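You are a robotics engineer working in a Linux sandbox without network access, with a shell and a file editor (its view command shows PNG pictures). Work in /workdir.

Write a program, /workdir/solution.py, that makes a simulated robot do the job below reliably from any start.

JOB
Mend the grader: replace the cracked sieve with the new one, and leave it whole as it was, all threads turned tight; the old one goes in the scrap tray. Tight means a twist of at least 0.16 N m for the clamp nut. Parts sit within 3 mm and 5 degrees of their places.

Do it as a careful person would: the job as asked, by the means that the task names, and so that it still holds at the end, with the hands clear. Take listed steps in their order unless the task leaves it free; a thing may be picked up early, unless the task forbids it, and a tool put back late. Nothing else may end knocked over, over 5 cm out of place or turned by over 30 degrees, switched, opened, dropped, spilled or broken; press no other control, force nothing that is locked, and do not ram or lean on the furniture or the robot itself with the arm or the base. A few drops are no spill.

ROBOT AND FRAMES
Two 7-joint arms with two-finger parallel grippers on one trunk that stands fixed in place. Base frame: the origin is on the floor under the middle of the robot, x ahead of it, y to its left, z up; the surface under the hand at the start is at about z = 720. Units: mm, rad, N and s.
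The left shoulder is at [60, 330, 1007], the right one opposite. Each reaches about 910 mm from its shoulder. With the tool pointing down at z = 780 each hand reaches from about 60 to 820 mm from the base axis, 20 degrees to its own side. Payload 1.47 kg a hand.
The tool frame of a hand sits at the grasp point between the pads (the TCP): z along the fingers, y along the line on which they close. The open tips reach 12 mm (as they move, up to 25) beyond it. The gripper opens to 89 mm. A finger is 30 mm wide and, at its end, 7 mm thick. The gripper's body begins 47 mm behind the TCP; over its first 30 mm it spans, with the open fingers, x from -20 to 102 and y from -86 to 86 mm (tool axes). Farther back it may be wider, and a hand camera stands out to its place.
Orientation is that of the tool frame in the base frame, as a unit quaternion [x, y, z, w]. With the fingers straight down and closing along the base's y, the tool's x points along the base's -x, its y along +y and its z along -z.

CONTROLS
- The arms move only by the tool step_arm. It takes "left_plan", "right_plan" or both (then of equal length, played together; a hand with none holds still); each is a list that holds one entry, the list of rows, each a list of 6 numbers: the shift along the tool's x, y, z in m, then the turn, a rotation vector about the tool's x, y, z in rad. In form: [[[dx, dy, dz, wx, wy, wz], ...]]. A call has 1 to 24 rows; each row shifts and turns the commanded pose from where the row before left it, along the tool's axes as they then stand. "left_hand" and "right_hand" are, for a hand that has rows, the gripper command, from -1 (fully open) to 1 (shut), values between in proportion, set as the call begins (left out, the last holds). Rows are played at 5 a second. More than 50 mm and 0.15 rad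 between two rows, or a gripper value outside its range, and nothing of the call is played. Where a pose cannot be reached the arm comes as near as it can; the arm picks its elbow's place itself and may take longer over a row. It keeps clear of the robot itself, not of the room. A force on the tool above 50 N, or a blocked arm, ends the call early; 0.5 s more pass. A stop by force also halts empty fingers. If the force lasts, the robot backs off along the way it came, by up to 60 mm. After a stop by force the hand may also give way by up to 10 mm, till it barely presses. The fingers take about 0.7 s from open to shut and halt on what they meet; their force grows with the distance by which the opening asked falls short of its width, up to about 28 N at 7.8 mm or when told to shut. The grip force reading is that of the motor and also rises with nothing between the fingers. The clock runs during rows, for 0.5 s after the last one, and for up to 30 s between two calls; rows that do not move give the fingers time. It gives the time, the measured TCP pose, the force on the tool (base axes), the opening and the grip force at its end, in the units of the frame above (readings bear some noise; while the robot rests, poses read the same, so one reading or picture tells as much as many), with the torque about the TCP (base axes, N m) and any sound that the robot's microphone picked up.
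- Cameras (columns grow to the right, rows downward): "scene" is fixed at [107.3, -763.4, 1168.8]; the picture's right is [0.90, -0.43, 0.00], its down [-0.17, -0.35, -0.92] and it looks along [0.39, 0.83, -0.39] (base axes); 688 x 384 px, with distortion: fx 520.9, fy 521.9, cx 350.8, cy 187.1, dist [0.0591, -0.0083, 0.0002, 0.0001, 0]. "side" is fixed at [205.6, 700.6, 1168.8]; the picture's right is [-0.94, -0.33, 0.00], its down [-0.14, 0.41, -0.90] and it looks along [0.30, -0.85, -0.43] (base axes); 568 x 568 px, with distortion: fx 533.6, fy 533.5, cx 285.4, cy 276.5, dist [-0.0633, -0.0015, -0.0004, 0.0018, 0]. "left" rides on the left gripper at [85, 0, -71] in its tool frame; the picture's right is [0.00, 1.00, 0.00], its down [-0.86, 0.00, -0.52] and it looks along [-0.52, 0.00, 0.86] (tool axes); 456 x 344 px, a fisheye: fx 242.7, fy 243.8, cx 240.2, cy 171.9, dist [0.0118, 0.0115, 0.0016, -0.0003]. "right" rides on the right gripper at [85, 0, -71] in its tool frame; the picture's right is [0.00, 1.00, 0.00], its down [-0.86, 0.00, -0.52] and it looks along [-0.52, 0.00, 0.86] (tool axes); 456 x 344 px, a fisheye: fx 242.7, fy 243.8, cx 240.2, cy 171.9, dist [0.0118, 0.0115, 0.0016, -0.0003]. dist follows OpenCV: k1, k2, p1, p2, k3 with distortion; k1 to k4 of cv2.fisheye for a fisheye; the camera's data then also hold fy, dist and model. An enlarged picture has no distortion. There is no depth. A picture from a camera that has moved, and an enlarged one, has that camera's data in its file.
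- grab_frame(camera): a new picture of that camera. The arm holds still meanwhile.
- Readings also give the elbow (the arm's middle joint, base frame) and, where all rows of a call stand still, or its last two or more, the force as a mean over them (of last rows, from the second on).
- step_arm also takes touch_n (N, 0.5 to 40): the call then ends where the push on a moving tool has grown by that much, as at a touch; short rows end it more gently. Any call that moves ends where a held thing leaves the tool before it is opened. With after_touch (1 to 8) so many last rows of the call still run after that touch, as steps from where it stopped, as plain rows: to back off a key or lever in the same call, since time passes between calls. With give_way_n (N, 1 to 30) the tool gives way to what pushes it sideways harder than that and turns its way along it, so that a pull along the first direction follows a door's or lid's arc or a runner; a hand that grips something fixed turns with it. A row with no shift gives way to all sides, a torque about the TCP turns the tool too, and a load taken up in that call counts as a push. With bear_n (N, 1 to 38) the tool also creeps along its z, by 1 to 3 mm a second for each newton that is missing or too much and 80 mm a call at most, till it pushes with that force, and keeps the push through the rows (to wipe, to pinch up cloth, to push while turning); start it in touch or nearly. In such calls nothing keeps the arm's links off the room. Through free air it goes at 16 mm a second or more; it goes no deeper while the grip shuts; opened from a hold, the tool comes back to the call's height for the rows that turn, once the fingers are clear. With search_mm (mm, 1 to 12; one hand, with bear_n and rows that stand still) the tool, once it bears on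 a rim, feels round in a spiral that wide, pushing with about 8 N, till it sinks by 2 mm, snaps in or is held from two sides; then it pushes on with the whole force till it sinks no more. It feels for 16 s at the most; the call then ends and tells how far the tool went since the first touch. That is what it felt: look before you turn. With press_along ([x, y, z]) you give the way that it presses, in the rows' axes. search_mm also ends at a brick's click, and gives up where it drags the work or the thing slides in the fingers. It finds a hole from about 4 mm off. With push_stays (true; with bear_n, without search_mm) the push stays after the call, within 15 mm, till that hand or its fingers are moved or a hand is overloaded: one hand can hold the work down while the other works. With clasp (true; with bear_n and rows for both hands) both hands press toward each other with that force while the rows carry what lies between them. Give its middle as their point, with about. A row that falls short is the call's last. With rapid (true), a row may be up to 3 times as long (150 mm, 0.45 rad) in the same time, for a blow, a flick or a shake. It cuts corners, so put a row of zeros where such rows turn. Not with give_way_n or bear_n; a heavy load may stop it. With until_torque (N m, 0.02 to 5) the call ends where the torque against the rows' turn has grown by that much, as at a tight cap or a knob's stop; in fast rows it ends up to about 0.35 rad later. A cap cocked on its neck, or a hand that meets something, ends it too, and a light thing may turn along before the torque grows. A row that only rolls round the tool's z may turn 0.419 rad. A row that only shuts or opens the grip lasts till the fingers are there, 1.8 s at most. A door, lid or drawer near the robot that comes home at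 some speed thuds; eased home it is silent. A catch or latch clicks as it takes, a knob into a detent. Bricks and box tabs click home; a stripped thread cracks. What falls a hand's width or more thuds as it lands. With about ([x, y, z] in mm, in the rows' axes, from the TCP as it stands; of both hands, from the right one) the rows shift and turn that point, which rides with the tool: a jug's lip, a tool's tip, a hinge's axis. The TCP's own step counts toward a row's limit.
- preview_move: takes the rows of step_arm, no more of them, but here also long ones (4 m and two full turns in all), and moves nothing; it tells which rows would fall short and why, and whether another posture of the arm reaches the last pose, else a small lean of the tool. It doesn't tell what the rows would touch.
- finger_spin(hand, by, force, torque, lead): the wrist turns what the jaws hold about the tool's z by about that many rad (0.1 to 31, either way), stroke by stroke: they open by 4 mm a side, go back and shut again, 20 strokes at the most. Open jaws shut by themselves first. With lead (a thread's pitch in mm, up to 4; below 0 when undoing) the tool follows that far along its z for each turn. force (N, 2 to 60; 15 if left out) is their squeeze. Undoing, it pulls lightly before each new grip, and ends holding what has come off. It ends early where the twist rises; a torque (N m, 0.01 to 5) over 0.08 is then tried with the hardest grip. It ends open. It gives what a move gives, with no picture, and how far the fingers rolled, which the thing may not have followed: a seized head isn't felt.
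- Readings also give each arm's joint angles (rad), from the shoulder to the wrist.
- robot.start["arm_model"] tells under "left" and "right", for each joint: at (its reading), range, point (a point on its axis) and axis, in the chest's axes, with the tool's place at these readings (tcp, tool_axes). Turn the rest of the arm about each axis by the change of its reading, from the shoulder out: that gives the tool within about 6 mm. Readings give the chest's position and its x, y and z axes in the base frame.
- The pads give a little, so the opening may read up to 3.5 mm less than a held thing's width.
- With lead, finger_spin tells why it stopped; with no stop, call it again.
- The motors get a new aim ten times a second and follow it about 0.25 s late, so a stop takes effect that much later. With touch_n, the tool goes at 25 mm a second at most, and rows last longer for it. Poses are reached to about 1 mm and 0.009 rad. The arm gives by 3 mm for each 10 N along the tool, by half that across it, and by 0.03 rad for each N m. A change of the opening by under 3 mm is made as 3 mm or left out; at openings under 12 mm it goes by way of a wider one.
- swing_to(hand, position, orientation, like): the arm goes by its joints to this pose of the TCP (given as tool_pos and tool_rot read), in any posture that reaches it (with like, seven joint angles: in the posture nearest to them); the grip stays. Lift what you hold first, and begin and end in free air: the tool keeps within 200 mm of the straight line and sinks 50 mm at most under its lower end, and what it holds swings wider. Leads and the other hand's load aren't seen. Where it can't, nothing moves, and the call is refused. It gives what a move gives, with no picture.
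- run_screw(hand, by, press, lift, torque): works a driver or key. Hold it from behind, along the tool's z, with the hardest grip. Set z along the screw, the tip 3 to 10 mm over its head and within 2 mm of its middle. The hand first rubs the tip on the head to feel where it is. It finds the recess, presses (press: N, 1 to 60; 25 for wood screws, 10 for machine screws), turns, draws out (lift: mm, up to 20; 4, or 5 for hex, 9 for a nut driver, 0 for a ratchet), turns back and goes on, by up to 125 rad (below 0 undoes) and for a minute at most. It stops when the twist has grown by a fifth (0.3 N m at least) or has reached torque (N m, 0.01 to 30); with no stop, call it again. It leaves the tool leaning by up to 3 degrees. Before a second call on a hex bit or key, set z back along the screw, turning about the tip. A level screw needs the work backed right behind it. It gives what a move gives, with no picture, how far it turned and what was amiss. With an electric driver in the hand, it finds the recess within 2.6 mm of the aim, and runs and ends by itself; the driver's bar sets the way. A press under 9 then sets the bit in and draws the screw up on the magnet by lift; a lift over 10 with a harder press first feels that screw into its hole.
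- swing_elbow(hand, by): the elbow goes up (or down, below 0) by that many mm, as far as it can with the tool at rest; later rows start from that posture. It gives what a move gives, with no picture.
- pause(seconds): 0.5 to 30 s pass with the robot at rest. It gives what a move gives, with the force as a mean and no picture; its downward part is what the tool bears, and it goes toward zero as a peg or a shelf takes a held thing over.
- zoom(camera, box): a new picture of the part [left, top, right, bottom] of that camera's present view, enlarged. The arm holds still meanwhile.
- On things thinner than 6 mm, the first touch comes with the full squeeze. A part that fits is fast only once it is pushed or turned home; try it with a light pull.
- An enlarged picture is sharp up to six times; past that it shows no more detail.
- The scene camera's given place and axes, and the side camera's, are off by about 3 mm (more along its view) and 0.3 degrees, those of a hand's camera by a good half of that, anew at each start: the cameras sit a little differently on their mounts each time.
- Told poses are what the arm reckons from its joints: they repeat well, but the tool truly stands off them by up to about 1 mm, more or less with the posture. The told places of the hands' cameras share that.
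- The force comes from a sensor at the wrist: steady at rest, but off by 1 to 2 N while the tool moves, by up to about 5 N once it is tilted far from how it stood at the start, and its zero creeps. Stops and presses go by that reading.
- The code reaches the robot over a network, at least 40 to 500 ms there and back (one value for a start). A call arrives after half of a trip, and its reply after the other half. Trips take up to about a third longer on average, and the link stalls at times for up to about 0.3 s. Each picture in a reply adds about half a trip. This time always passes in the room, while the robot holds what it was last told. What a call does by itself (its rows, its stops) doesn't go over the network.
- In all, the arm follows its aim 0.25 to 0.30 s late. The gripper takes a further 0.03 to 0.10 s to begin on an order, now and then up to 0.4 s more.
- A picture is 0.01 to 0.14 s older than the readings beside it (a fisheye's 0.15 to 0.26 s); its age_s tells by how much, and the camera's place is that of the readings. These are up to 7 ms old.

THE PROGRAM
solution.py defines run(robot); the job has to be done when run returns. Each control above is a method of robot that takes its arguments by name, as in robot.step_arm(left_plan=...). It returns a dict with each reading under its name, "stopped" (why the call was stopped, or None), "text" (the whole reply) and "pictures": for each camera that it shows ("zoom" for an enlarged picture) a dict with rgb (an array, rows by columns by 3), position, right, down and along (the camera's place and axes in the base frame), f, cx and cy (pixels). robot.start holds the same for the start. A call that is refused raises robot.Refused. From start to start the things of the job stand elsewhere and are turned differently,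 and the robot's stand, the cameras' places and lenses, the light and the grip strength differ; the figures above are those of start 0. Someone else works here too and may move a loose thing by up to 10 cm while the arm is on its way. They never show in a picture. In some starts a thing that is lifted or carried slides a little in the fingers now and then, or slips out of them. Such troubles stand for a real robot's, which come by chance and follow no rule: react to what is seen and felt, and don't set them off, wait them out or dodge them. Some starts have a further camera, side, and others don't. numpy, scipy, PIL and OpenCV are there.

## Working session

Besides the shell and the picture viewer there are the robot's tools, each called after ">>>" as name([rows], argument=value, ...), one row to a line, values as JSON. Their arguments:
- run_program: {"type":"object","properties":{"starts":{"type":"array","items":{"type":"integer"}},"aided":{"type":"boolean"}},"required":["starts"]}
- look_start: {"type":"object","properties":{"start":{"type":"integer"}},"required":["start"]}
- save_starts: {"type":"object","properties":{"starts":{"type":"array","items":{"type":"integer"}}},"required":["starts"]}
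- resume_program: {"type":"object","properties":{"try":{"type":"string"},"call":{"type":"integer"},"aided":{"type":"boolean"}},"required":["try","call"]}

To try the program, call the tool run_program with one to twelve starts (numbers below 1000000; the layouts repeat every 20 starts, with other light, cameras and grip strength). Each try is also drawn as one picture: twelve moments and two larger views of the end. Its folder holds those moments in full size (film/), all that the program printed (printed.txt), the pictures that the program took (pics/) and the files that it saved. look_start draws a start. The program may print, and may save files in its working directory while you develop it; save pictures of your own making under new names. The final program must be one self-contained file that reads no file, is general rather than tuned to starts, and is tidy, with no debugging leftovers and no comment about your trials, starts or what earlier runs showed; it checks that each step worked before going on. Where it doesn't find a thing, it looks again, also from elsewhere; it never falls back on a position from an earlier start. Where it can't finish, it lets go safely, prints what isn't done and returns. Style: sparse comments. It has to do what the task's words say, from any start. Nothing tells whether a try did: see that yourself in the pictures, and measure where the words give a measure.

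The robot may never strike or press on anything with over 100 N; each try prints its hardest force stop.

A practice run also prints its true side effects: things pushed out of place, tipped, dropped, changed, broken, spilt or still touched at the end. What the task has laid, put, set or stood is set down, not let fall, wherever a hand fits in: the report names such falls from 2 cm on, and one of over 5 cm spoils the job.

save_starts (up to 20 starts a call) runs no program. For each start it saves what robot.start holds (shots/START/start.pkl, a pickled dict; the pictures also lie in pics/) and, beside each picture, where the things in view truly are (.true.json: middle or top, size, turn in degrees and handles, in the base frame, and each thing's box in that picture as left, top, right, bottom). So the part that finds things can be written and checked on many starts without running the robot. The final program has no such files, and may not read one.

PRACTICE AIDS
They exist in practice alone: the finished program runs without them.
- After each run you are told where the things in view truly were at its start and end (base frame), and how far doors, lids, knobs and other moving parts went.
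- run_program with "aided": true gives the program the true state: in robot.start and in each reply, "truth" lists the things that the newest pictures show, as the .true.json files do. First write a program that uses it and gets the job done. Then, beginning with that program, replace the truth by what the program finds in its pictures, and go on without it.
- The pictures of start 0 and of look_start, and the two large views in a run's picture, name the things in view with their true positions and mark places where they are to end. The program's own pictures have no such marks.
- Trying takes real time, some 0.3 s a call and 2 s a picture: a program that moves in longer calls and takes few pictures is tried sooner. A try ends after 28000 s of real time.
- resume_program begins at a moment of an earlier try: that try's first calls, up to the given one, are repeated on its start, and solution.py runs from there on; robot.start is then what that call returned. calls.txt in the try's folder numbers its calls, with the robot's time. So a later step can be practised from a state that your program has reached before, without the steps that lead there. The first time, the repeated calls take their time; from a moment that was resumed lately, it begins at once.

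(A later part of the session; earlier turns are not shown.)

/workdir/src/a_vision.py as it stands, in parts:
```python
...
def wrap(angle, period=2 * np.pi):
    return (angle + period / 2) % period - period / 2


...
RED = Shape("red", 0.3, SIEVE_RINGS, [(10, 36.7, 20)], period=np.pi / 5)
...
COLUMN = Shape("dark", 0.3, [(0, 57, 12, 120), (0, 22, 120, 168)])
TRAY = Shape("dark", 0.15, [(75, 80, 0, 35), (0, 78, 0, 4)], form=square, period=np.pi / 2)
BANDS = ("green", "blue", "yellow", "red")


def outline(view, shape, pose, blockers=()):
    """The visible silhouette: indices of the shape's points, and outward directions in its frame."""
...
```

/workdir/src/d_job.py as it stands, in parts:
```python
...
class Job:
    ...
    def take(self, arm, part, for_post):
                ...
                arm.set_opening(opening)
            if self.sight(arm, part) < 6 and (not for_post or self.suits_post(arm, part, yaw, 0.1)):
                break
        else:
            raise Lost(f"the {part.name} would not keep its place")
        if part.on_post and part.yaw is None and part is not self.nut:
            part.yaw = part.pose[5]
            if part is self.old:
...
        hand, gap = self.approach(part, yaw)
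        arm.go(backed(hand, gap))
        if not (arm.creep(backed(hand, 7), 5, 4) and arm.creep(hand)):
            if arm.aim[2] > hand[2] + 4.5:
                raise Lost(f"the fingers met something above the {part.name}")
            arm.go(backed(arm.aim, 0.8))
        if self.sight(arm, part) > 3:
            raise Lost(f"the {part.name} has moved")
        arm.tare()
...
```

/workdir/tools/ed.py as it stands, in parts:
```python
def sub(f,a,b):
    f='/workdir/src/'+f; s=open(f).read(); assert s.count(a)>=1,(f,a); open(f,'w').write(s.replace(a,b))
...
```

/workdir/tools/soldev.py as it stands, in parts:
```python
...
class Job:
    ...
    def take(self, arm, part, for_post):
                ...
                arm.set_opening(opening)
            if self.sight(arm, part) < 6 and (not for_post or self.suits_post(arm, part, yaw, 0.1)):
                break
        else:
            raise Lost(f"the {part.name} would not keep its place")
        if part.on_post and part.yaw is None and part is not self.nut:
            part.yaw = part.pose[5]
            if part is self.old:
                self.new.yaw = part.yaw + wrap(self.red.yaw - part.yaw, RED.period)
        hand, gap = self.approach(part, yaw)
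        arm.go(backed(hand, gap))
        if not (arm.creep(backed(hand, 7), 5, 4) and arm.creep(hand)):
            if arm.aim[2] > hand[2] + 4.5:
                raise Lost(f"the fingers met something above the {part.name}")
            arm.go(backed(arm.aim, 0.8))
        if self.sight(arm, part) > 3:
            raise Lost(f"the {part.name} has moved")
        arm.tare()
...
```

>>> run_program(starts=[2138,406,147,403,2033,29], aided=true)

```text
start 2138: the program ran to its end; ended at 419 s after 200 calls; force stops 0; side effects: none; picture: runs/040_start2138/film.png
truly, at the start (base frame, mm): green sieve middle [557.0, -50.0, 759.0], turned -90.0 degrees; blue sieve middle [557.0, -50.0, 780.0], turned -90.0 degrees; new sieve middle [542.0, -239.0, 733.0], turned -141.0 degrees; red sieve middle [557.0, -50.0, 822.0], turned -90.0 degrees; grader lid middle [557.0, -50.0, 844.0], turned -90.0 degrees; clamp nut middle [557.0, -50.0, 869.0], turned -90.0 degrees; cracked sieve middle [557.0, -50.0, 801.0], turned -90.0 degrees; scrap tray top [634.0, 168.0, 724.0], turned -100.0 degrees; grader base middle [557.0, -50.0, 795.0], turned -90.0 degrees; red plug middle [444.0, -396.0, 726.0], turned 0.0 degrees; scrap tray middle [634.0, 168.0, 737.0], turned -100.0 degrees; blue plug middle [538.0, -424.0, 726.0], turned 0.0 degrees
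truly, at the end (base frame, mm): green sieve middle [557.0, -50.0, 759.0], turned -90.0 degrees; blue sieve middle [557.0, -50.0, 780.0], turned -90.0 degrees; new sieve middle [542.0, -239.0, 733.0], turned -141.0 degrees; red sieve middle [427.0, 22.0, 733.0], turned -75.0 degrees; grader lid middle [434.0, -132.0, 734.0], turned -42.0 degrees; clamp nut middle [477.0, 132.0, 730.0], turned -62.0 degrees; cracked sieve middle [637.0, 170.0, 737.0], turned -80.0 degrees; scrap tray top [634.0, 168.0, 724.0], turned -100.0 degrees; black plug middle [397.0, -506.0, 726.0], turned 0.0 degrees; red plug middle [444.0, -396.0, 726.0], turned 0.0 degrees; thumb nut middle [497.0, 460.0, 728.0], turned -90.0 degrees; thumb nut middle [497.0, 380.0, 728.0], turned -90.0 degrees; blue plug middle [538.0, -424.0, 726.0], turned 0.0 degrees; green plug middle [491.0, -597.0, 726.0], turned 0.0 degrees; spindle middle [647.0, 375.0, 765.0], turned -90.0 degrees; cup die middle [647.0, 460.0, 756.0], turned -90.0 degrees
check #116 lid: True, true rise [19.0]
Looking again: a sieve clings to the lid.
check #133 lid: False, true rise [0.0]
check #158 red sieve: False, true rise [0.0]
check #187 cracked sieve: False, true rise [0.0]
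The grader is mended.

start 406: the program ran to its end; ended at 385 s after 199 calls; force stops 0; side effects: none; picture: runs/040_start406/film.png
truly, at the start (base frame, mm): green sieve middle [557.0, -50.0, 759.0], turned -90.0 degrees; blue sieve middle [557.0, -50.0, 780.0], turned -90.0 degrees; new sieve middle [526.0, -248.0, 733.0], turned -154.0 degrees; red sieve middle [557.0, -50.0, 822.0], turned -90.0 degrees; grader lid middle [557.0, -50.0, 844.0], turned -90.0 degrees; clamp nut middle [557.0, -50.0, 869.0], turned -90.0 degrees; cracked sieve middle [557.0, -50.0, 801.0], turned -90.0 degrees; scrap tray top [480.0, 197.0, 724.0], turned -109.0 degrees; scrap tray middle [480.0, 197.0, 737.0], turned -109.0 degrees; red plug middle [444.0, -396.0, 726.0], turned 0.0 degrees; blue plug middle [538.0, -424.0, 726.0], turned 0.0 degrees; grader base middle [557.0, -50.0, 795.0], turned -90.0 degrees
truly, at the end (base frame, mm): green sieve middle [557.0, -50.0, 759.0], turned -90.0 degrees; blue sieve middle [557.0, -50.0, 780.0], turned -90.0 degrees; new sieve middle [526.0, -248.0, 733.0], turned -154.0 degrees; red sieve middle [425.0, 18.0, 733.0], turned -76.0 degrees; grader lid middle [426.0, -114.0, 734.0], turned -51.0 degrees; clamp nut middle [413.0, -297.0, 730.0], turned -106.0 degrees; cracked sieve middle [481.0, 198.0, 737.0], turned -78.0 degrees; scrap tray top [480.0, 197.0, 724.0], turned -109.0 degrees; black plug middle [397.0, -506.0, 726.0], turned 0.0 degrees; red plug middle [444.0, -396.0, 726.0], turned 0.0 degrees; thumb nut middle [497.0, 460.0, 728.0], turned -90.0 degrees; thumb nut middle [497.0, 380.0, 728.0], turned -90.0 degrees; blue plug middle [538.0, -424.0, 726.0], turned 0.0 degrees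; green plug middle [491.0, -597.0, 726.0], turned 0.0 degrees; spindle middle [647.0, 375.0, 765.0], turned -90.0 degrees; scrap tray middle [480.0, 197.0, 737.0], turned -109.0 degrees
check #116 lid: True, true rise [19.0]
Looking again: a sieve clings to the lid.
check #133 lid: False, true rise [0.0]
check #158 red sieve: False, true rise [0.0]
check #186 cracked sieve: False, true rise [0.0]
The grader is mended.

start 147: the program ran to its end; ended at 409 s after 204 calls; force stops 0; side effects: none; picture: runs/040_start147/film.png
truly, at the start (base frame, mm): green sieve middle [507.0, 0.0, 759.0], turned -90.0 degrees; blue sieve middle [507.0, 0.0, 780.0], turned -90.0 degrees; new sieve middle [543.0, -207.0, 733.0], turned -109.0 degrees; red sieve middle [507.0, 0.0, 822.0], turned -90.0 degrees; grader lid middle [507.0, 0.0, 844.0], turned -90.0 degrees; clamp nut middle [507.0, 0.0, 869.0], turned -90.0 degrees; cracked sieve middle [507.0, 0.0, 801.0], turned -90.0 degrees; scrap tray top [619.0, 234.0, 724.0], turned -72.0 degrees; red plug middle [394.0, -346.0, 726.0], turned 0.0 degrees; grader base middle [507.0, 0.0, 795.0], turned -90.0 degrees; blue plug middle [488.0, -374.0, 726.0], turned 0.0 degrees; spindle middle [597.0, 425.0, 765.0], turned -90.0 degrees; thumb nut middle [447.0, 430.0, 728.0], turned -90.0 degrees; scrap tray middle [619.0, 234.0, 737.0], turned -72.0 degrees; black plug middle [347.0, -456.0, 726.0], turned 0.0 degrees; thumb nut middle [447.0, 510.0, 728.0], turned -90.0 degrees
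truly, at the end (base frame, mm): green sieve middle [507.0, 0.0, 759.0], turned -90.0 degrees; blue sieve middle [507.0, 0.0, 780.0], turned -88.0 degrees; new sieve middle [543.0, -207.0, 733.0], turned -109.0 degrees; red sieve middle [374.0, 66.0, 733.0], turned -68.0 degrees; grader lid middle [378.0, -66.0, 734.0], turned -104.0 degrees; clamp nut middle [486.0, 136.0, 730.0], turned 140.0 degrees; cracked sieve middle [620.0, 237.0, 737.0], turned -57.0 degrees; scrap tray top [619.0, 234.0, 724.0], turned -72.0 degrees; black plug middle [347.0, -456.0, 726.0], turned 0.0 degrees; red plug middle [394.0, -346.0, 726.0], turned 0.0 degrees; thumb nut middle [447.0, 430.0, 728.0], turned -90.0 degrees; thumb nut middle [447.0, 510.0, 728.0], turned -90.0 degrees; green plug middle [441.0, -547.0, 726.0], turned 0.0 degrees; blue plug middle [488.0, -374.0, 726.0], turned 0.0 degrees; spindle middle [597.0, 425.0, 765.0], turned -90.0 degrees; cup die middle [597.0, 510.0, 756.0], turned -90.0 degrees
check #121 lid: True, true rise [18.0]
Looking again: a sieve clings to the lid.
check #138 lid: False, true rise [0.0]
check #164 red sieve: False, true rise [0.0]
check #191 cracked sieve: False, true rise [0.0]
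The grader is mended.

start 403: the program ran to its end; ended at 357 s after 182 calls; force stops 0; side effects: none; picture: runs/040_start403/film.png
truly, at the start (base frame, mm): green sieve middle [507.0, 100.0, 759.0], turned -90.0 degrees; blue sieve middle [507.0, 100.0, 780.0], turned -90.0 degrees; new sieve middle [420.0, -80.0, 733.0], turned -98.0 degrees; red sieve middle [507.0, 100.0, 822.0], turned -90.0 degrees; grader lid middle [507.0, 100.0, 844.0], turned -90.0 degrees; clamp nut middle [507.0, 100.0, 869.0], turned -90.0 degrees; cracked sieve middle [507.0, 100.0, 801.0], turned -90.0 degrees; scrap tray top [504.0, 317.0, 724.0], turned -56.0 degrees; scrap tray middle [504.0, 317.0, 737.0], turned -56.0 degrees; grader base middle [507.0, 100.0, 795.0], turned -90.0 degrees; red plug middle [394.0, -246.0, 726.0], turned 0.0 degrees; blue plug middle [488.0, -274.0, 726.0], turned 0.0 degrees; black plug middle [347.0, -356.0, 726.0], turned 0.0 degrees; spindle middle [597.0, 525.0, 765.0], turned -90.0 degrees
truly, at the end (base frame, mm): green sieve middle [507.0, 100.0, 759.0], turned -90.0 degrees; blue sieve middle [507.0, 100.0, 780.0], turned -90.0 degrees; new sieve middle [420.0, -80.0, 733.0], turned -98.0 degrees; red sieve middle [373.0, 48.0, 733.0], turned -103.0 degrees; grader lid middle [382.0, 177.0, 734.0], turned -109.0 degrees; clamp nut middle [510.0, -183.0, 730.0], turned -120.0 degrees; cracked sieve middle [508.0, 317.0, 737.0], turned -88.0 degrees; scrap tray top [504.0, 317.0, 724.0], turned -56.0 degrees; black plug middle [347.0, -356.0, 726.0], turned 0.0 degrees; green plug middle [441.0, -446.0, 726.0], turned 0.0 degrees; thumb nut middle [447.0, 530.0, 728.0], turned -90.0 degrees;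 red plug middle [394.0, -246.0, 726.0], turned 0.0 degrees; scrap tray middle [504.0, 317.0, 737.0], turned -56.0 degrees; thumb nut middle [447.0, 610.0, 728.0], turned -90.0 degrees; spindle middle [597.0, 525.0, 765.0], turned -90.0 degrees; blue plug middle [488.0, -274.0, 726.0], turned 0.0 degrees
check #117 lid: False, true rise [0.0]
check #142 red sieve: False, true rise [0.0]
check #169 cracked sieve: False, true rise [0.0]
The grader is mended.

start 2033: the program ran to its end; ended at 343 s after 195 calls; force stops 0; side effects: none; picture: runs/040_start2033/film.png
truly, at the start (base frame, mm): green sieve middle [557.0, 0.0, 759.0], turned -90.0 degrees; blue sieve middle [557.0, 0.0, 780.0], turned -90.0 degrees; new sieve middle [466.0, -209.0, 733.0], turned -142.0 degrees; red sieve middle [557.0, 0.0, 822.0], turned -90.0 degrees; grader lid middle [557.0, 0.0, 844.0], turned -90.0 degrees; clamp nut middle [557.0, 0.0, 869.0], turned -90.0 degrees; cracked sieve middle [557.0, 0.0, 801.0], turned -90.0 degrees; scrap tray top [506.0, 197.0, 724.0], turned -102.0 degrees; scrap tray middle [506.0, 197.0, 737.0], turned -102.0 degrees; red plug middle [444.0, -346.0, 726.0], turned 0.0 degrees; grader base middle [557.0, 0.0, 795.0], turned -90.0 degrees
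truly, at the end (base frame, mm): green sieve middle [557.0, 0.0, 759.0], turned -90.0 degrees; blue sieve middle [557.0, 0.0, 780.0], turned -90.0 degrees; new sieve middle [466.0, -209.0, 733.0], turned -142.0 degrees; red sieve middle [628.0, -117.0, 733.0], turned -117.0 degrees; grader lid middle [424.0, -61.0, 734.0], turned -57.0 degrees; clamp nut middle [427.0, 60.0, 730.0], turned -69.0 degrees; cracked sieve middle [510.0, 198.0, 737.0], turned -77.0 degrees; scrap tray top [506.0, 197.0, 724.0], turned -102.0 degrees; black plug middle [397.0, -456.0, 726.0], turned 0.0 degrees; red plug middle [444.0, -346.0, 726.0], turned 0.0 degrees; thumb nut middle [497.0, 430.0, 728.0], turned -90.0 degrees; thumb nut middle [497.0, 510.0, 728.0], turned -90.0 degrees; green plug middle [491.0, -547.0, 726.0], turned 0.0 degrees; blue plug middle [538.0, -374.0, 726.0], turned 0.0 degrees; spindle middle [647.0, 425.0, 765.0], turned -90.0 degrees; scrap tray middle [506.0, 197.0, 737.0], turned -102.0 degrees
check #116 lid: True, true rise [20.0]
Looking again: a sieve clings to the lid.
check #133 lid: False, true rise [0.0]
check #158 red sieve: False, true rise [0.0]
Looking again: the red sieve has left the fingers.
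check #182 cracked sieve: False, true rise [0.0]
The grader is mended.

start 29: the program ran to its end; ended at 403 s after 182 calls; force stops 0; side effects: none; picture: runs/040_start29/film.png
truly, at the start (base frame, mm): green sieve middle [607.0, -50.0, 759.0], turned -90.0 degrees; blue sieve middle [607.0, -50.0, 780.0], turned -90.0 degrees; new sieve middle [528.0, -236.0, 733.0], turned -33.0 degrees; red sieve middle [607.0, -50.0, 822.0], turned -90.0 degrees; grader lid middle [607.0, -50.0, 844.0], turned -90.0 degrees; clamp nut middle [607.0, -50.0, 869.0], turned -90.0 degrees; cracked sieve middle [607.0, -50.0, 801.0], turned -90.0 degrees; scrap tray top [654.0, 194.0, 724.0], turned -53.0 degrees; scrap tray middle [654.0, 194.0, 737.0], turned -53.0 degrees; grader base middle [607.0, -50.0, 795.0], turned -90.0 degrees; thumb nut middle [547.0, 380.0, 728.0], turned -90.0 degrees; red plug middle [494.0, -396.0, 726.0], turned 0.0 degrees; spindle middle [697.0, 375.0, 765.0], turned -90.0 degrees
truly, at the end (base frame, mm): green sieve middle [607.0, -50.0, 759.0], turned -92.0 degrees; blue sieve middle [607.0, -50.0, 780.0], turned -93.0 degrees; new sieve middle [528.0, -236.0, 733.0], turned -33.0 degrees; red sieve middle [480.0, 152.0, 733.0], turned -70.0 degrees; grader lid middle [477.0, 19.0, 734.0], turned -83.0 degrees; clamp nut middle [483.0, -105.0, 730.0], turned -60.0 degrees; cracked sieve middle [656.0, 195.0, 737.0], turned -74.0 degrees; scrap tray top [654.0, 194.0, 724.0], turned -53.0 degrees; black plug middle [447.0, -506.0, 726.0], turned 0.0 degrees; red plug middle [494.0, -396.0, 726.0], turned 0.0 degrees; thumb nut middle [547.0, 460.0, 728.0], turned -90.0 degrees; thumb nut middle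 [547.0, 380.0, 728.0], turned -90.0 degrees; blue plug middle [588.0, -424.0, 726.0], turned 0.0 degrees; green plug middle [541.0, -597.0, 726.0], turned 0.0 degrees; spindle middle [697.0, 375.0, 765.0], turned -90.0 degrees; cup die middle [697.0, 460.0, 756.0], turned -90.0 degrees
check #116 lid: False, true rise [0.0]
check #141 red sieve: False, true rise [0.0]
check #169 cracked sieve: False, true rise [0.0]
The grader is mended.
```

```bash
cd /workdir; cp src_036/solution_final.py solution.py
```

```text
(no output)
```

```bash
cd /workdir; cat > tools/e1.py <<'E'
from ed import *
sub('b_find.py','''

BANDS = ("green", "blue", "yellow", "red")
''','')
sub('a_vision.py','''form=square, period=np.pi / 2)
''','''form=square, period=np.pi / 2)
BANDS = ("green", "blue", "yellow", "red")
''')
sub('d_job.py','''                self.new.yaw = part.yaw + wrap(self.red.yaw - part.yaw, RED.period)
''','''                # The sieves stand in line, but lifting the red one may have turned this one a little.
                self.new.yaw = part.yaw + wrap((self.red.yaw or part.yaw) - part.yaw, RED.period)
''')
E
cd tools; python e1.py; cd ..; python tools/build.py final; python -c "import solution"; diff src_036/solution_final.py solution.py; awk 'length>120' solution.py; grep -c "truth\|open(" solution.py; rm -rf src_041; cp -r src src_041; cp solution.py src_041/solution_final.py
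```

```text
212a213
> BANDS = ("green", "blue", "yellow", "red")
367c368
<             for k, colour in enumerate(("green", "blue", "yellow", "red")):
---
>             for k, colour in enumerate(BANDS):
1042c1043,1044
<                 self.new.yaw = part.yaw
---
>                 # The sieves stand in line, but lifting the red one may have turned this one a little.
>                 self.new.yaw = part.yaw + wrap((self.red.yaw or part.yaw) - part.yaw, RED.period)
1065a1068,1074
>         start = arm.aim[2]
>         self.lift(arm, part, start + 18, 1.5)
>         if part is not self.nut and self.comes_along(arm, part):
>             raise Lost(f"a sieve clings to the {part.name}")
>         self.lift(arm, part, start + POST - part.seat + 8, 5)
> 
>     def lift(self, arm, part, z, first_stride):
1067,1072c1076,1077
<         clear = arm.aim[2] + POST - part.seat + 8
<         for z, stride in ((arm.aim[2] + 7, 1.5), (clear, 5), (clear, 1.5), (clear, 1.5)):
<             if not arm.feel(z, stride, 5.5):
<                 if arm.weigh() > 2.8:
<                     break
<             elif z == clear:
---
>         for stride in (first_stride, 1.5, 1.5):
>             if arm.feel(z, stride, 5.5):
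1073a1079,1080
>             if arm.weigh() > 2.8:
>                 break
1074a1082,1089
> 
>     def comes_along(self, arm, part):
>         """Whether the sieve under a lifted part has left its seat, so that the next one shows in its place."""
>         view = arm.look(part.around(12))
>         facing = np.arctan2(*(view.eye[:2] - self.axis)[::-1])
>         wall = level(self.axis, self.table)[:3] + ring(56, part.seat - 4.5, 72, facing - 0.35)[:9]
>         seen, band = np.median(view.sample(view.log, wall), 0), (part.seat - 47) // 21
>         return tint(seen, BANDS[band - 1]) > max(0.2, tint(seen, BANDS[band]))
0
```

>>> run_program(starts=[3018,3033,3047,3066,3092,3114,3135,3156,3177,3199,3204,3221])

```text
start 3018: the program ran to its end; ended at 704 s after 325 calls; force stops 0; side effects: none; picture: runs/041_start3018/film.png
truly, at the start (base frame, mm): green sieve middle [557.0, -50.0, 759.0], turned -90.0 degrees; blue sieve middle [557.0, -50.0, 780.0], turned -90.0 degrees; new sieve middle [542.0, -239.0, 733.0], turned -141.0 degrees; red sieve middle [557.0, -50.0, 822.0], turned -90.0 degrees; grader lid middle [557.0, -50.0, 844.0], turned -90.0 degrees; clamp nut middle [557.0, -50.0, 869.0], turned -90.0 degrees; cracked sieve middle [557.0, -50.0, 801.0], turned -90.0 degrees; scrap tray top [634.0, 168.0, 724.0], turned -100.0 degrees; grader base middle [557.0, -50.0, 795.0], turned -90.0 degrees; scrap tray middle [634.0, 168.0, 737.0], turned -100.0 degrees; thumb nut middle [497.0, 380.0, 728.0], turned -90.0 degrees; spindle middle [647.0, 375.0, 765.0], turned -90.0 degrees; red plug middle [444.0, -396.0, 726.0], turned 0.0 degrees; blue plug middle [538.0, -424.0, 726.0], turned 0.0 degrees; thumb nut middle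 [497.0, 460.0, 728.0], turned -90.0 degrees
truly, at the end (base frame, mm): green sieve middle [557.0, -50.0, 759.0], turned -90.0 degrees; blue sieve middle [557.0, -50.0, 780.0], turned -90.0 degrees; new sieve middle [557.0, -50.0, 801.0], turned -90.0 degrees; red sieve middle [557.0, -50.0, 822.0], turned -90.0 degrees; grader lid middle [557.0, -49.0, 844.0], turned -94.0 degrees; clamp nut middle [557.0, -50.0, 868.0], turned 49.0 degrees; cracked sieve middle [637.0, 171.0, 737.0], turned -73.0 degrees; scrap tray top [634.0, 168.0, 724.0], turned -100.0 degrees; black plug middle [397.0, -506.0, 726.0], turned 0.0 degrees; red plug middle [444.0, -396.0, 726.0], turned 0.0 degrees; thumb nut middle [497.0, 460.0, 728.0], turned -90.0 degrees; thumb nut middle [497.0, 380.0, 728.0], turned -90.0 degrees; blue plug middle [538.0, -424.0, 726.0], turned 0.0 degrees; green plug middle [491.0, -597.0, 726.0], turned 0.0 degrees; spindle middle [647.0, 375.0, 765.0], turned -90.0 degrees; cup die middle [647.0, 460.0, 756.0], turned -90.0 degrees
The grader is mended.

start 3033: the program ran to its end; ended at 713 s after 323 calls; force stops 0; side effects: none; picture: runs/041_start3033/film.png
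truly, at the start (base frame, mm): green sieve middle [557.0, 0.0, 759.0], turned -90.0 degrees; blue sieve middle [557.0, 0.0, 780.0], turned -90.0 degrees; new sieve middle [466.0, -208.0, 733.0], turned -142.0 degrees; red sieve middle [557.0, 0.0, 822.0], turned -90.0 degrees; grader lid middle [557.0, 0.0, 844.0], turned -90.0 degrees; clamp nut middle [557.0, 0.0, 869.0], turned -90.0 degrees; cracked sieve middle [557.0, 0.0, 801.0], turned -90.0 degrees; scrap tray top [506.0, 197.0, 724.0], turned -102.0 degrees; scrap tray middle [506.0, 197.0, 737.0], turned -102.0 degrees; grader base middle [557.0, 0.0, 795.0], turned -90.0 degrees; red plug middle [444.0, -346.0, 726.0], turned 0.0 degrees; thumb nut middle [497.0, 430.0, 728.0], turned -90.0 degrees; spindle middle [647.0, 425.0, 765.0], turned -90.0 degrees
truly, at the end (base frame, mm): green sieve middle [558.0, 0.0, 759.0], turned -91.0 degrees; blue sieve middle [558.0, 0.0, 780.0], turned -91.0 degrees; new sieve middle [557.0, 0.0, 801.0], turned -91.0 degrees; red sieve middle [558.0, 0.0, 822.0], turned -91.0 degrees; grader lid middle [558.0, 0.0, 844.0], turned -91.0 degrees; clamp nut middle [558.0, 0.0, 868.0], turned 9.0 degrees; cracked sieve middle [507.0, 199.0, 737.0], turned -76.0 degrees; scrap tray top [506.0, 197.0, 724.0], turned -102.0 degrees; black plug middle [397.0, -456.0, 726.0], turned 0.0 degrees; red plug middle [444.0, -346.0, 726.0], turned 0.0 degrees; thumb nut middle [497.0, 430.0, 728.0], turned -90.0 degrees; thumb nut middle [497.0, 510.0, 728.0], turned -90.0 degrees; green plug middle [491.0, -546.0, 726.0], turned 0.0 degrees; blue plug middle [538.0, -374.0, 726.0], turned 0.0 degrees; spindle middle [647.0, 425.0, 765.0], turned -90.0 degrees; scrap tray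 middle [506.0, 197.0, 737.0], turned -102.0 degrees
Looking again: the red sieve is not where it was.
The grader is mended.

start 3047: the program ran to its end; ended at 590 s after 323 calls; force stops 0; side effects: none; picture: runs/041_start3047/film.png
truly, at the start (base frame, mm): green sieve middle [507.0, 0.0, 759.0], turned -90.0 degrees; blue sieve middle [507.0, 0.0, 780.0], turned -90.0 degrees; new sieve middle [543.0, -207.0, 733.0], turned -109.0 degrees; red sieve middle [507.0, 0.0, 822.0], turned -90.0 degrees; grader lid middle [507.0, 0.0, 844.0], turned -90.0 degrees; clamp nut middle [507.0, 0.0, 869.0], turned -90.0 degrees; cracked sieve middle [507.0, 0.0, 801.0], turned -90.0 degrees; scrap tray top [619.0, 234.0, 724.0], turned -72.0 degrees; grader base middle [507.0, 0.0, 795.0], turned -90.0 degrees; red plug middle [394.0, -346.0, 726.0], turned 0.0 degrees; blue plug middle [488.0, -374.0, 726.0], turned 0.0 degrees; black plug middle [347.0, -456.0, 726.0], turned 0.0 degrees
truly, at the end (base frame, mm): green sieve middle [507.0, 0.0, 759.0], turned -90.0 degrees; blue sieve middle [508.0, 0.0, 780.0], turned -90.0 degrees; new sieve middle [508.0, 0.0, 801.0], turned -89.0 degrees; red sieve middle [508.0, 0.0, 822.0], turned -90.0 degrees; grader lid middle [508.0, 0.0, 844.0], turned -89.0 degrees; clamp nut middle [507.0, 0.0, 868.0], turned 53.0 degrees; cracked sieve middle [621.0, 237.0, 737.0], turned -70.0 degrees; scrap tray top [619.0, 234.0, 724.0], turned -72.0 degrees; black plug middle [347.0, -456.0, 726.0], turned 0.0 degrees; red plug middle [394.0, -346.0, 726.0], turned 0.0 degrees; thumb nut middle [447.0, 430.0, 728.0], turned -90.0 degrees; thumb nut middle [447.0, 510.0, 728.0], turned -90.0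 degrees; green plug middle [441.0, -547.0, 726.0], turned 0.0 degrees; blue plug middle [488.0, -374.0, 726.0], turned 0.0 degrees; spindle middle [597.0, 425.0, 765.0], turned -90.0 degrees; cup die middle [597.0, 510.0, 756.0], turned -90.0 degrees
The grader is mended.

start 3066: the program ran to its end; ended at 624 s after 323 calls; force stops 0; side effects: none; picture: runs/041_start3066/film.png
truly, at the start (base frame, mm): green sieve middle [557.0, -50.0, 759.0], turned -90.0 degrees; blue sieve middle [557.0, -50.0, 780.0], turned -90.0 degrees; new sieve middle [526.0, -248.0, 733.0], turned -154.0 degrees; red sieve middle [557.0, -50.0, 822.0], turned -90.0 degrees; grader lid middle [557.0, -50.0, 844.0], turned -90.0 degrees; clamp nut middle [557.0, -50.0, 869.0], turned -90.0 degrees; cracked sieve middle [557.0, -50.0, 801.0], turned -90.0 degrees; scrap tray top [480.0, 197.0, 724.0], turned -109.0 degrees; scrap tray middle [480.0, 197.0, 737.0], turned -109.0 degrees; thumb nut middle [497.0, 380.0, 728.0], turned -90.0 degrees; spindle middle [647.0, 375.0, 765.0], turned -90.0 degrees; red plug middle [444.0, -396.0, 726.0], turned 0.0 degrees; grader base middle [557.0, -50.0, 795.0], turned -90.0 degrees; blue plug middle [538.0, -424.0, 726.0], turned 0.0 degrees; thumb nut middle [497.0, 460.0, 728.0], turned -90.0 degrees
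truly, at the end (base frame, mm): green sieve middle [556.0, -51.0, 759.0], turned -92.0 degrees; blue sieve middle [556.0, -50.0, 780.0], turned -92.0 degrees; new sieve middle [555.0, -51.0, 801.0], turned -92.0 degrees; red sieve middle [556.0, -51.0, 822.0], turned -92.0 degrees; grader lid middle [556.0, -51.0, 844.0], turned -93.0 degrees; clamp nut middle [556.0, -51.0, 868.0], turned 23.0 degrees; cracked sieve middle [480.0, 198.0, 737.0], turned -71.0 degrees; scrap tray top [480.0, 197.0, 724.0], turned -109.0 degrees; black plug middle [397.0, -506.0, 726.0], turned 0.0 degrees; red plug middle [444.0, -396.0, 726.0], turned 0.0 degrees; thumb nut middle [497.0, 460.0, 728.0], turned -90.0 degrees; thumb nut middle [497.0, 380.0, 728.0], turned -90.0 degrees; blue plug middle [538.0, -424.0, 726.0], turned 0.0 degrees; green plug middle [491.0, -597.0, 726.0], turned 0.0 degrees; spindle middle [647.0, 375.0, 765.0], turned -90.0 degrees; scrap tray middle [480.0, 197.0, 737.0], turned -109.0 degrees
The grader is mended.

start 3092: the program ran to its end; ended at 606 s after 317 calls; force stops 0; side effects: none; picture: runs/041_start3092/film.png
truly, at the start (base frame, mm): green sieve middle [507.0, -100.0, 759.0], turned -90.0 degrees; blue sieve middle [507.0, -100.0, 780.0], turned -90.0 degrees; new sieve middle [518.0, -316.0, 733.0], turned -112.0 degrees; red sieve middle [507.0, -100.0, 822.0], turned -90.0 degrees; grader lid middle [507.0, -100.0, 844.0], turned -90.0 degrees; clamp nut middle [507.0, -100.0, 869.0], turned -90.0 degrees; cracked sieve middle [507.0, -100.0, 801.0], turned -90.0 degrees; scrap tray top [462.0, 112.0, 724.0], turned -72.0 degrees; scrap tray middle [462.0, 112.0, 737.0], turned -72.0 degrees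; grader base middle [507.0, -100.0, 795.0], turned -90.0 degrees; spindle middle [597.0, 325.0, 765.0], turned -90.0 degrees; thumb nut middle [447.0, 330.0, 728.0], turned -90.0 degrees; red plug middle [394.0, -446.0, 726.0], turned 0.0 degrees; blue plug middle [488.0, -474.0, 726.0], turned 0.0 degrees; die block middle [597.0, 365.0, 738.0], turned -90.0 degrees; thumb nut middle [447.0, 410.0, 728.0], turned -90.0 degrees
truly, at the end (base frame, mm): green sieve middle [507.0, -100.0, 759.0], turned -90.0 degrees; blue sieve middle [507.0, -100.0, 780.0], turned -90.0 degrees; new sieve middle [507.0, -100.0, 801.0], turned -91.0 degrees; red sieve middle [508.0, -100.0, 822.0], turned -90.0 degrees; grader lid middle [507.0, -99.0, 844.0], turned -91.0 degrees; clamp nut middle [507.0, -100.0, 868.0], turned 48.0 degrees; cracked sieve middle [466.0, 111.0, 737.0], turned -70.0 degrees; scrap tray top [462.0, 112.0, 724.0], turned -72.0 degrees; red plug middle [394.0, -446.0, 726.0], turned 0.0 degrees; thumb nut middle [447.0, 410.0, 728.0], turned -90.0 degrees; black plug middle [347.0, -556.0, 726.0], turned 0.0 degrees; thumb nut middle [447.0, 330.0, 728.0], turned -90.0 degrees; blue plug middle [488.0, -474.0, 726.0], turned 0.0 degrees; spindle middle [597.0, 325.0, 765.0], turned -90.0 degrees; cup die middle [597.0, 410.0, 756.0], turned -90.0 degrees; green plug middle [441.0, -647.0, 726.0], turned 0.0 degrees
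The grader is mended.

start 3114: the program ran to its end; ended at 643 s after 314 calls; force stops 0; side effects: none; picture: runs/041_start3114/film.png
truly, at the start (base frame, mm): green sieve middle [507.0, -50.0, 759.0], turned -90.0 degrees; blue sieve middle [507.0, -50.0, 780.0], turned -90.0 degrees; new sieve middle [483.0, -259.0, 733.0], turned -73.0 degrees; red sieve middle [507.0, -50.0, 822.0], turned -90.0 degrees; grader lid middle [507.0, -50.0, 844.0], turned -90.0 degrees; clamp nut middle [507.0, -50.0, 869.0], turned -90.0 degrees; cracked sieve middle [507.0, -50.0, 801.0], turned -90.0 degrees; scrap tray top [576.0, 131.0, 724.0], turned -97.0 degrees; blue plug middle [488.0, -424.0, 726.0], turned 0.0 degrees; red plug middle [394.0, -396.0, 726.0], turned 0.0 degrees; black plug middle [347.0, -506.0, 726.0], turned 0.0 degrees; green plug middle [441.0, -596.0, 726.0], turned 0.0 degrees; scrap tray middle [576.0, 131.0, 737.0], turned -97.0 degrees; grader base middle [507.0, -50.0, 795.0], turned -90.0 degrees; thumb nut middle [447.0, 380.0, 728.0], turned -90.0 degrees; leaflet middle [836.0, -86.0, 853.0], turned -83.0 degrees
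truly, at the end (base frame, mm): green sieve middle [507.0, -50.0, 759.0], turned -90.0 degrees; blue sieve middle [507.0, -50.0, 780.0], turned -90.0 degrees; new sieve middle [508.0, -50.0, 801.0], turned -89.0 degrees; red sieve middle [508.0, -50.0, 822.0], turned -90.0 degrees; grader lid middle [508.0, -50.0, 844.0], turned -90.0 degrees; clamp nut middle [507.0, -50.0, 868.0], turned 58.0 degrees; cracked sieve middle [577.0, 132.0, 737.0], turned -71.0 degrees; scrap tray top [576.0, 131.0, 724.0], turned -97.0 degrees; red plug middle [394.0, -396.0, 726.0], turned 0.0 degrees; black plug middle [347.0, -506.0, 726.0], turned 0.0 degrees; thumb nut middle [447.0, 460.0, 728.0], turned -90.0 degrees; thumb nut middle [447.0, 380.0, 728.0], turned -90.0 degrees; blue plug middle [488.0, -424.0, 726.0], turned 0.0 degrees; green plug middle [441.0, -596.0, 726.0], turned 0.0 degrees; spindle middle [597.0, 375.0, 765.0], turned -90.0 degrees; cup die middle [597.0, 460.0, 756.0], turned -90.0 degrees
The grader is mended.

start 3135: the program ran to its end; ended at 637 s after 328 calls; force stops 0; side effects: none; picture: runs/041_start3135/film.png
truly, at the start (base frame, mm): green sieve middle [557.0, -100.0, 759.0], turned -90.0 degrees; blue sieve middle [557.0, -100.0, 780.0], turned -90.0 degrees; new sieve middle [510.0, -298.0, 733.0], turned -124.0 degrees; red sieve middle [557.0, -100.0, 822.0], turned -90.0 degrees; grader lid middle [557.0, -100.0, 844.0], turned -90.0 degrees; clamp nut middle [557.0, -100.0, 869.0], turned -90.0 degrees; cracked sieve middle [557.0, -100.0, 801.0], turned -90.0 degrees; scrap tray top [539.0, 141.0, 724.0], turned -70.0 degrees; red plug middle [444.0, -446.0, 726.0], turned 0.0 degrees; blue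 plug middle [538.0, -474.0, 726.0], turned 0.0 degrees; black plug middle [397.0, -556.0, 726.0], turned 0.0 degrees; grader base middle [557.0, -100.0, 795.0], turned -90.0 degrees; scrap tray middle [539.0, 141.0, 737.0], turned -70.0 degrees; green plug middle [491.0, -647.0, 726.0], turned 0.0 degrees
truly, at the end (base frame, mm): green sieve middle [557.0, -100.0, 759.0], turned -90.0 degrees; blue sieve middle [557.0, -100.0, 780.0], turned -90.0 degrees; new sieve middle [557.0, -100.0, 801.0], turned -89.0 degrees; red sieve middle [557.0, -100.0, 822.0], turned -90.0 degrees; grader lid middle [558.0, -100.0, 844.0], turned -90.0 degrees; clamp nut middle [557.0, -100.0, 868.0], turned 43.0 degrees; cracked sieve middle [543.0, 143.0, 737.0], turned -96.0 degrees; scrap tray top [539.0, 141.0, 724.0], turned -70.0 degrees; red plug middle [444.0, -446.0, 726.0], turned 0.0 degrees; black plug middle [397.0, -556.0, 726.0], turned 0.0 degrees; thumb nut middle [497.0, 410.0, 728.0], turned -90.0 degrees; thumb nut middle [497.0, 330.0, 728.0], turned -90.0 degrees; blue plug middle [538.0, -474.0, 726.0], turned 0.0 degrees; green plug middle [491.0, -647.0, 726.0], turned 0.0 degrees; spindle middle [647.0, 325.0, 765.0], turned -90.0 degrees; cup die middle [647.0, 410.0, 756.0], turned -90.0 degrees
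Looking again: the new sieve is not where it was.
The grader is mended.

start 3156: the program ran to its end; ended at 717 s after 325 calls; force stops 0; side effects: none; picture: runs/041_start3156/film.png
truly, at the start (base frame, mm): green sieve middle [507.0, -50.0, 759.0], turned -90.0 degrees; blue sieve middle [507.0, -50.0, 780.0], turned -90.0 degrees; new sieve middle [595.0, -231.0, 733.0], turned 118.0 degrees; red sieve middle [507.0, -50.0, 822.0], turned -90.0 degrees; grader lid middle [507.0, -50.0, 844.0], turned -90.0 degrees; clamp nut middle [507.0, -50.0, 869.0], turned -90.0 degrees; cracked sieve middle [507.0, -50.0, 801.0], turned -90.0 degrees; scrap tray top [519.0, 187.0, 724.0], turned -77.0 degrees; scrap tray middle [519.0, 187.0, 737.0], turned -77.0 degrees; grader base middle [507.0, -50.0, 795.0], turned -90.0 degrees; spindle middle [597.0, 375.0, 765.0], turned -90.0 degrees; red plug middle [394.0, -396.0, 726.0], turned 0.0 degrees; thumb nut middle [447.0, 380.0, 728.0], turned -90.0 degrees; blue plug middle [488.0, -424.0, 726.0], turned 0.0 degrees
truly, at the end (base frame, mm): green sieve middle [507.0, -50.0, 759.0], turned -90.0 degrees; blue sieve middle [507.0, -50.0, 780.0], turned -90.0 degrees; new sieve middle [507.0, -51.0, 801.0], turned -91.0 degrees; red sieve middle [507.0, -50.0, 822.0], turned -91.0 degrees; grader lid middle [508.0, -50.0, 844.0], turned -91.0 degrees; clamp nut middle [507.0, -50.0, 868.0], turned 44.0 degrees; cracked sieve middle [523.0, 189.0, 737.0], turned -84.0 degrees; scrap tray top [519.0, 187.0, 724.0], turned -77.0 degrees; red plug middle [394.0, -396.0, 726.0], turned 0.0 degrees; black plug middle [347.0, -506.0, 726.0], turned 0.0 degrees; thumb nut middle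 [447.0, 460.0, 728.0], turned -90.0 degrees; thumb nut middle [447.0, 380.0, 728.0], turned -90.0 degrees; blue plug middle [488.0, -424.0, 726.0], turned 0.0 degrees; green plug middle [441.0, -597.0, 726.0], turned 0.0 degrees; spindle middle [597.0, 375.0, 765.0], turned -90.0 degrees; cup die middle [597.0, 460.0, 756.0], turned -90.0 degrees
The grader is mended.

start 3177: the program ran to its end; ended at 250 s after 131 calls; force stops 0; side effects: none; picture: runs/041_start3177/film.png
truly, at the start (base frame, mm): green sieve middle [607.0, -100.0, 759.0], turned -90.0 degrees; blue sieve middle [607.0, -100.0, 780.0], turned -90.0 degrees; new sieve middle [610.0, -300.0, 733.0], turned -29.0 degrees; red sieve middle [607.0, -100.0, 822.0], turned -90.0 degrees; grader lid middle [607.0, -100.0, 844.0], turned -90.0 degrees; clamp nut middle [607.0, -100.0, 869.0], turned -90.0 degrees; cracked sieve middle [607.0, -100.0, 801.0], turned -90.0 degrees; scrap tray top [560.0, 170.0, 724.0], turned -77.0 degrees; red plug middle [494.0, -446.0, 726.0], turned 0.0 degrees; blue plug middle [588.0, -474.0, 726.0], turned 0.0 degrees; black plug middle [447.0, -556.0, 726.0], turned 0.0 degrees; grader base middle [607.0, -100.0, 795.0], turned -90.0 degrees; scrap tray middle [560.0, 170.0, 737.0], turned -77.0 degrees
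truly, at the end (base frame, mm): green sieve middle [607.0, -100.0, 759.0], turned -90.0 degrees; blue sieve middle [607.0, -100.0, 780.0], turned -90.0 degrees; new sieve middle [610.0, -300.0, 733.0], turned -29.0 degrees; red sieve middle [486.0, -15.0, 733.0], turned -77.0 degrees; grader lid middle [489.0, -185.0, 734.0], turned -68.0 degrees; clamp nut middle [485.0, -300.0, 730.0], turned -104.0 degrees; cracked sieve middle [606.0, -100.0, 801.0], turned -90.0 degrees; scrap tray top [560.0, 170.0, 724.0], turned -77.0 degrees; grader base middle [607.0, -100.0, 795.0], turned -90.0 degrees; scrap tray middle [560.0, 170.0, 737.0], turned -77.0 degrees; thumb nut middle [547.0, 410.0, 728.0], turned -90.0 degrees; thumb nut middle [547.0, 330.0, 728.0], turned -90.0 degrees; leaflet middle [885.0, -68.0, 853.0], turned -71.0 degrees; spindle middle [697.0, 325.0, 765.0], turned -90.0 degrees; cup die middle [697.0, 410.0, 756.0], turned -90.0 degrees
Stopped: there is no room to set the cracked sieve down.
Not done: cracked sieve to the tray, new sieve to the post, red sieve to the post, lid to the post, clamp nut to the post

start 3199: the program ran to its end; ended at 663 s after 342 calls; force stops 0; side effects: none; picture: runs/041_start3199/film.png
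truly, at the start (base frame, mm): green sieve middle [507.0, -50.0, 759.0], turned -90.0 degrees; blue sieve middle [507.0, -50.0, 780.0], turned -90.0 degrees; new sieve middle [440.0, -228.0, 733.0], turned 122.0 degrees; red sieve middle [507.0, -50.0, 822.0], turned -90.0 degrees; grader lid middle [507.0, -50.0, 844.0], turned -90.0 degrees; clamp nut middle [507.0, -50.0, 869.0], turned -90.0 degrees; cracked sieve middle [507.0, -50.0, 801.0], turned -90.0 degrees; scrap tray top [427.0, 127.0, 724.0], turned -94.0 degrees; grader base middle [507.0, -50.0, 795.0], turned -90.0 degrees; scrap tray middle [427.0, 127.0, 737.0], turned -94.0 degrees; red plug middle [394.0, -396.0, 726.0], turned 0.0 degrees; blue plug middle [488.0, -424.0, 726.0], turned 0.0 degrees; leaflet middle [759.0, -57.0, 853.0], turned -79.0 degrees
truly, at the end (base frame, mm): green sieve middle [507.0, -50.0, 759.0], turned -90.0 degrees; blue sieve middle [507.0, -50.0, 780.0], turned -90.0 degrees; new sieve middle [507.0, -51.0, 801.0], turned -90.0 degrees; red sieve middle [507.0, -50.0, 822.0], turned -90.0 degrees; grader lid middle [508.0, -50.0, 844.0], turned -89.0 degrees; clamp nut middle [507.0, -50.0, 868.0], turned 46.0 degrees; cracked sieve middle [431.0, 127.0, 737.0], turned -69.0 degrees; scrap tray top [427.0, 127.0, 724.0], turned -94.0 degrees; red plug middle [394.0, -396.0, 726.0], turned 0.0 degrees; black plug middle [347.0, -506.0, 726.0], turned 0.0 degrees; thumb nut middle [447.0, 460.0, 728.0], turned -90.0 degrees; thumb nut middle [447.0, 380.0, 728.0], turned -90.0 degrees; blue plug middle [488.0, -424.0, 726.0], turned 0.0 degrees; green plug middle [441.0, -597.0, 726.0], turned 0.0 degrees; spindle middle [597.0, 375.0, 765.0], turned -90.0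 degrees; cup die middle [597.0, 460.0, 756.0], turned -90.0 degrees
Looking again: a sieve clings to the lid.
The grader is mended.

start 3204: the program ran to its end; ended at 677 s after 316 calls; force stops 0; side effects: none; picture: runs/041_start3204/film.png
truly, at the start (base frame, mm): green sieve middle [607.0, 50.0, 759.0], turned -90.0 degrees; blue sieve middle [607.0, 50.0, 780.0], turned -90.0 degrees; new sieve middle [560.0, -116.0, 733.0], turned 122.0 degrees; red sieve middle [607.0, 50.0, 822.0], turned -90.0 degrees; grader lid middle [607.0, 50.0, 844.0], turned -90.0 degrees; clamp nut middle [607.0, 50.0, 869.0], turned -90.0 degrees; cracked sieve middle [607.0, 50.0, 801.0], turned -90.0 degrees; scrap tray top [586.0, 278.0, 724.0], turned -119.0 degrees; red plug middle [494.0, -296.0, 726.0], turned 0.0 degrees; scrap tray middle [586.0, 278.0, 737.0], turned -119.0 degrees; grader base middle [607.0, 50.0, 795.0], turned -90.0 degrees; blue plug middle [588.0, -324.0, 726.0], turned 0.0 degrees; black plug middle [447.0, -406.0, 726.0], turned 0.0 degrees
truly, at the end (base frame, mm): green sieve middle [607.0, 50.0, 759.0], turned -90.0 degrees; blue sieve middle [607.0, 50.0, 780.0], turned -90.0 degrees; new sieve middle [607.0, 50.0, 801.0], turned -88.0 degrees; red sieve middle [608.0, 50.0, 822.0], turned -90.0 degrees; grader lid middle [608.0, 50.0, 844.0], turned -89.0 degrees; clamp nut middle [607.0, 50.0, 868.0], turned 16.0 degrees; cracked sieve middle [588.0, 280.0, 737.0], turned -72.0 degrees; scrap tray top [586.0, 278.0, 724.0], turned -119.0 degrees; black plug middle [447.0, -406.0, 726.0], turned 0.0 degrees; red plug middle [494.0, -296.0, 726.0], turned 0.0 degrees; green plug middle [541.0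, -497.0, 726.0], turned 0.0 degrees; thumb nut middle [547.0, 480.0, 728.0], turned -90.0 degrees; thumb nut middle [547.0, 560.0, 728.0], turned -90.0 degrees; blue plug middle [588.0, -324.0, 726.0], turned 0.0 degrees; scrap tray middle [586.0, 278.0, 737.0], turned -119.0 degrees; spindle middle [697.0, 475.0, 765.0], turned -90.0 degrees
The grader is mended.

start 3221: the program ran to its end; ended at 588 s after 317 calls; force stops 0; side effects: none; picture: runs/041_start3221/film.png
truly, at the start (base frame, mm): green sieve middle [607.0, 50.0, 759.0], turned -90.0 degrees; blue sieve middle [607.0, 50.0, 780.0], turned -90.0 degrees; new sieve middle [506.0, -111.0, 733.0], turned -163.0 degrees; red sieve middle [607.0, 50.0, 822.0], turned -90.0 degrees; grader lid middle [607.0, 50.0, 844.0], turned -90.0 degrees; clamp nut middle [607.0, 50.0, 869.0], turned -90.0 degrees; cracked sieve middle [607.0, 50.0, 801.0], turned -90.0 degrees; scrap tray top [706.0, 242.0, 724.0], turned -87.0 degrees; red plug middle [494.0, -296.0, 726.0], turned 0.0 degrees; grader base middle [607.0, 50.0, 795.0], turned -90.0 degrees; blue plug middle [588.0, -324.0, 726.0], turned 0.0 degrees; black plug middle [447.0, -406.0, 726.0], turned 0.0 degrees
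truly, at the end (base frame, mm): green sieve middle [608.0, 49.0, 759.0], turned -89.0 degrees; blue sieve middle [608.0, 49.0, 780.0], turned -89.0 degrees; new sieve middle [608.0, 50.0, 801.0], turned -88.0 degrees; red sieve middle [608.0, 50.0, 822.0], turned -88.0 degrees; grader lid middle [609.0, 50.0, 844.0], turned -88.0 degrees; clamp nut middle [608.0, 49.0, 868.0], turned 49.0 degrees; cracked sieve middle [709.0, 245.0, 737.0], turned -77.0 degrees; scrap tray top [706.0, 242.0, 724.0], turned -87.0 degrees; black plug middle [447.0, -406.0, 726.0], turned 0.0 degrees; red plug middle [494.0, -296.0, 726.0], turned 0.0 degrees; thumb nut middle [547.0, 480.0, 728.0], turned -90.0 degrees; green plug middle [541.0, -497.0, 726.0], turned 0.0 degrees; thumb nut middle [547.0, 560.0, 728.0], turned -90.0 degrees; blue plug middle [588.0, -324.0, 726.0], turned 0.0 degrees; spindle middle [697.0, 475.0, 765.0], turned -90.0 degrees
The grader is mended.
```

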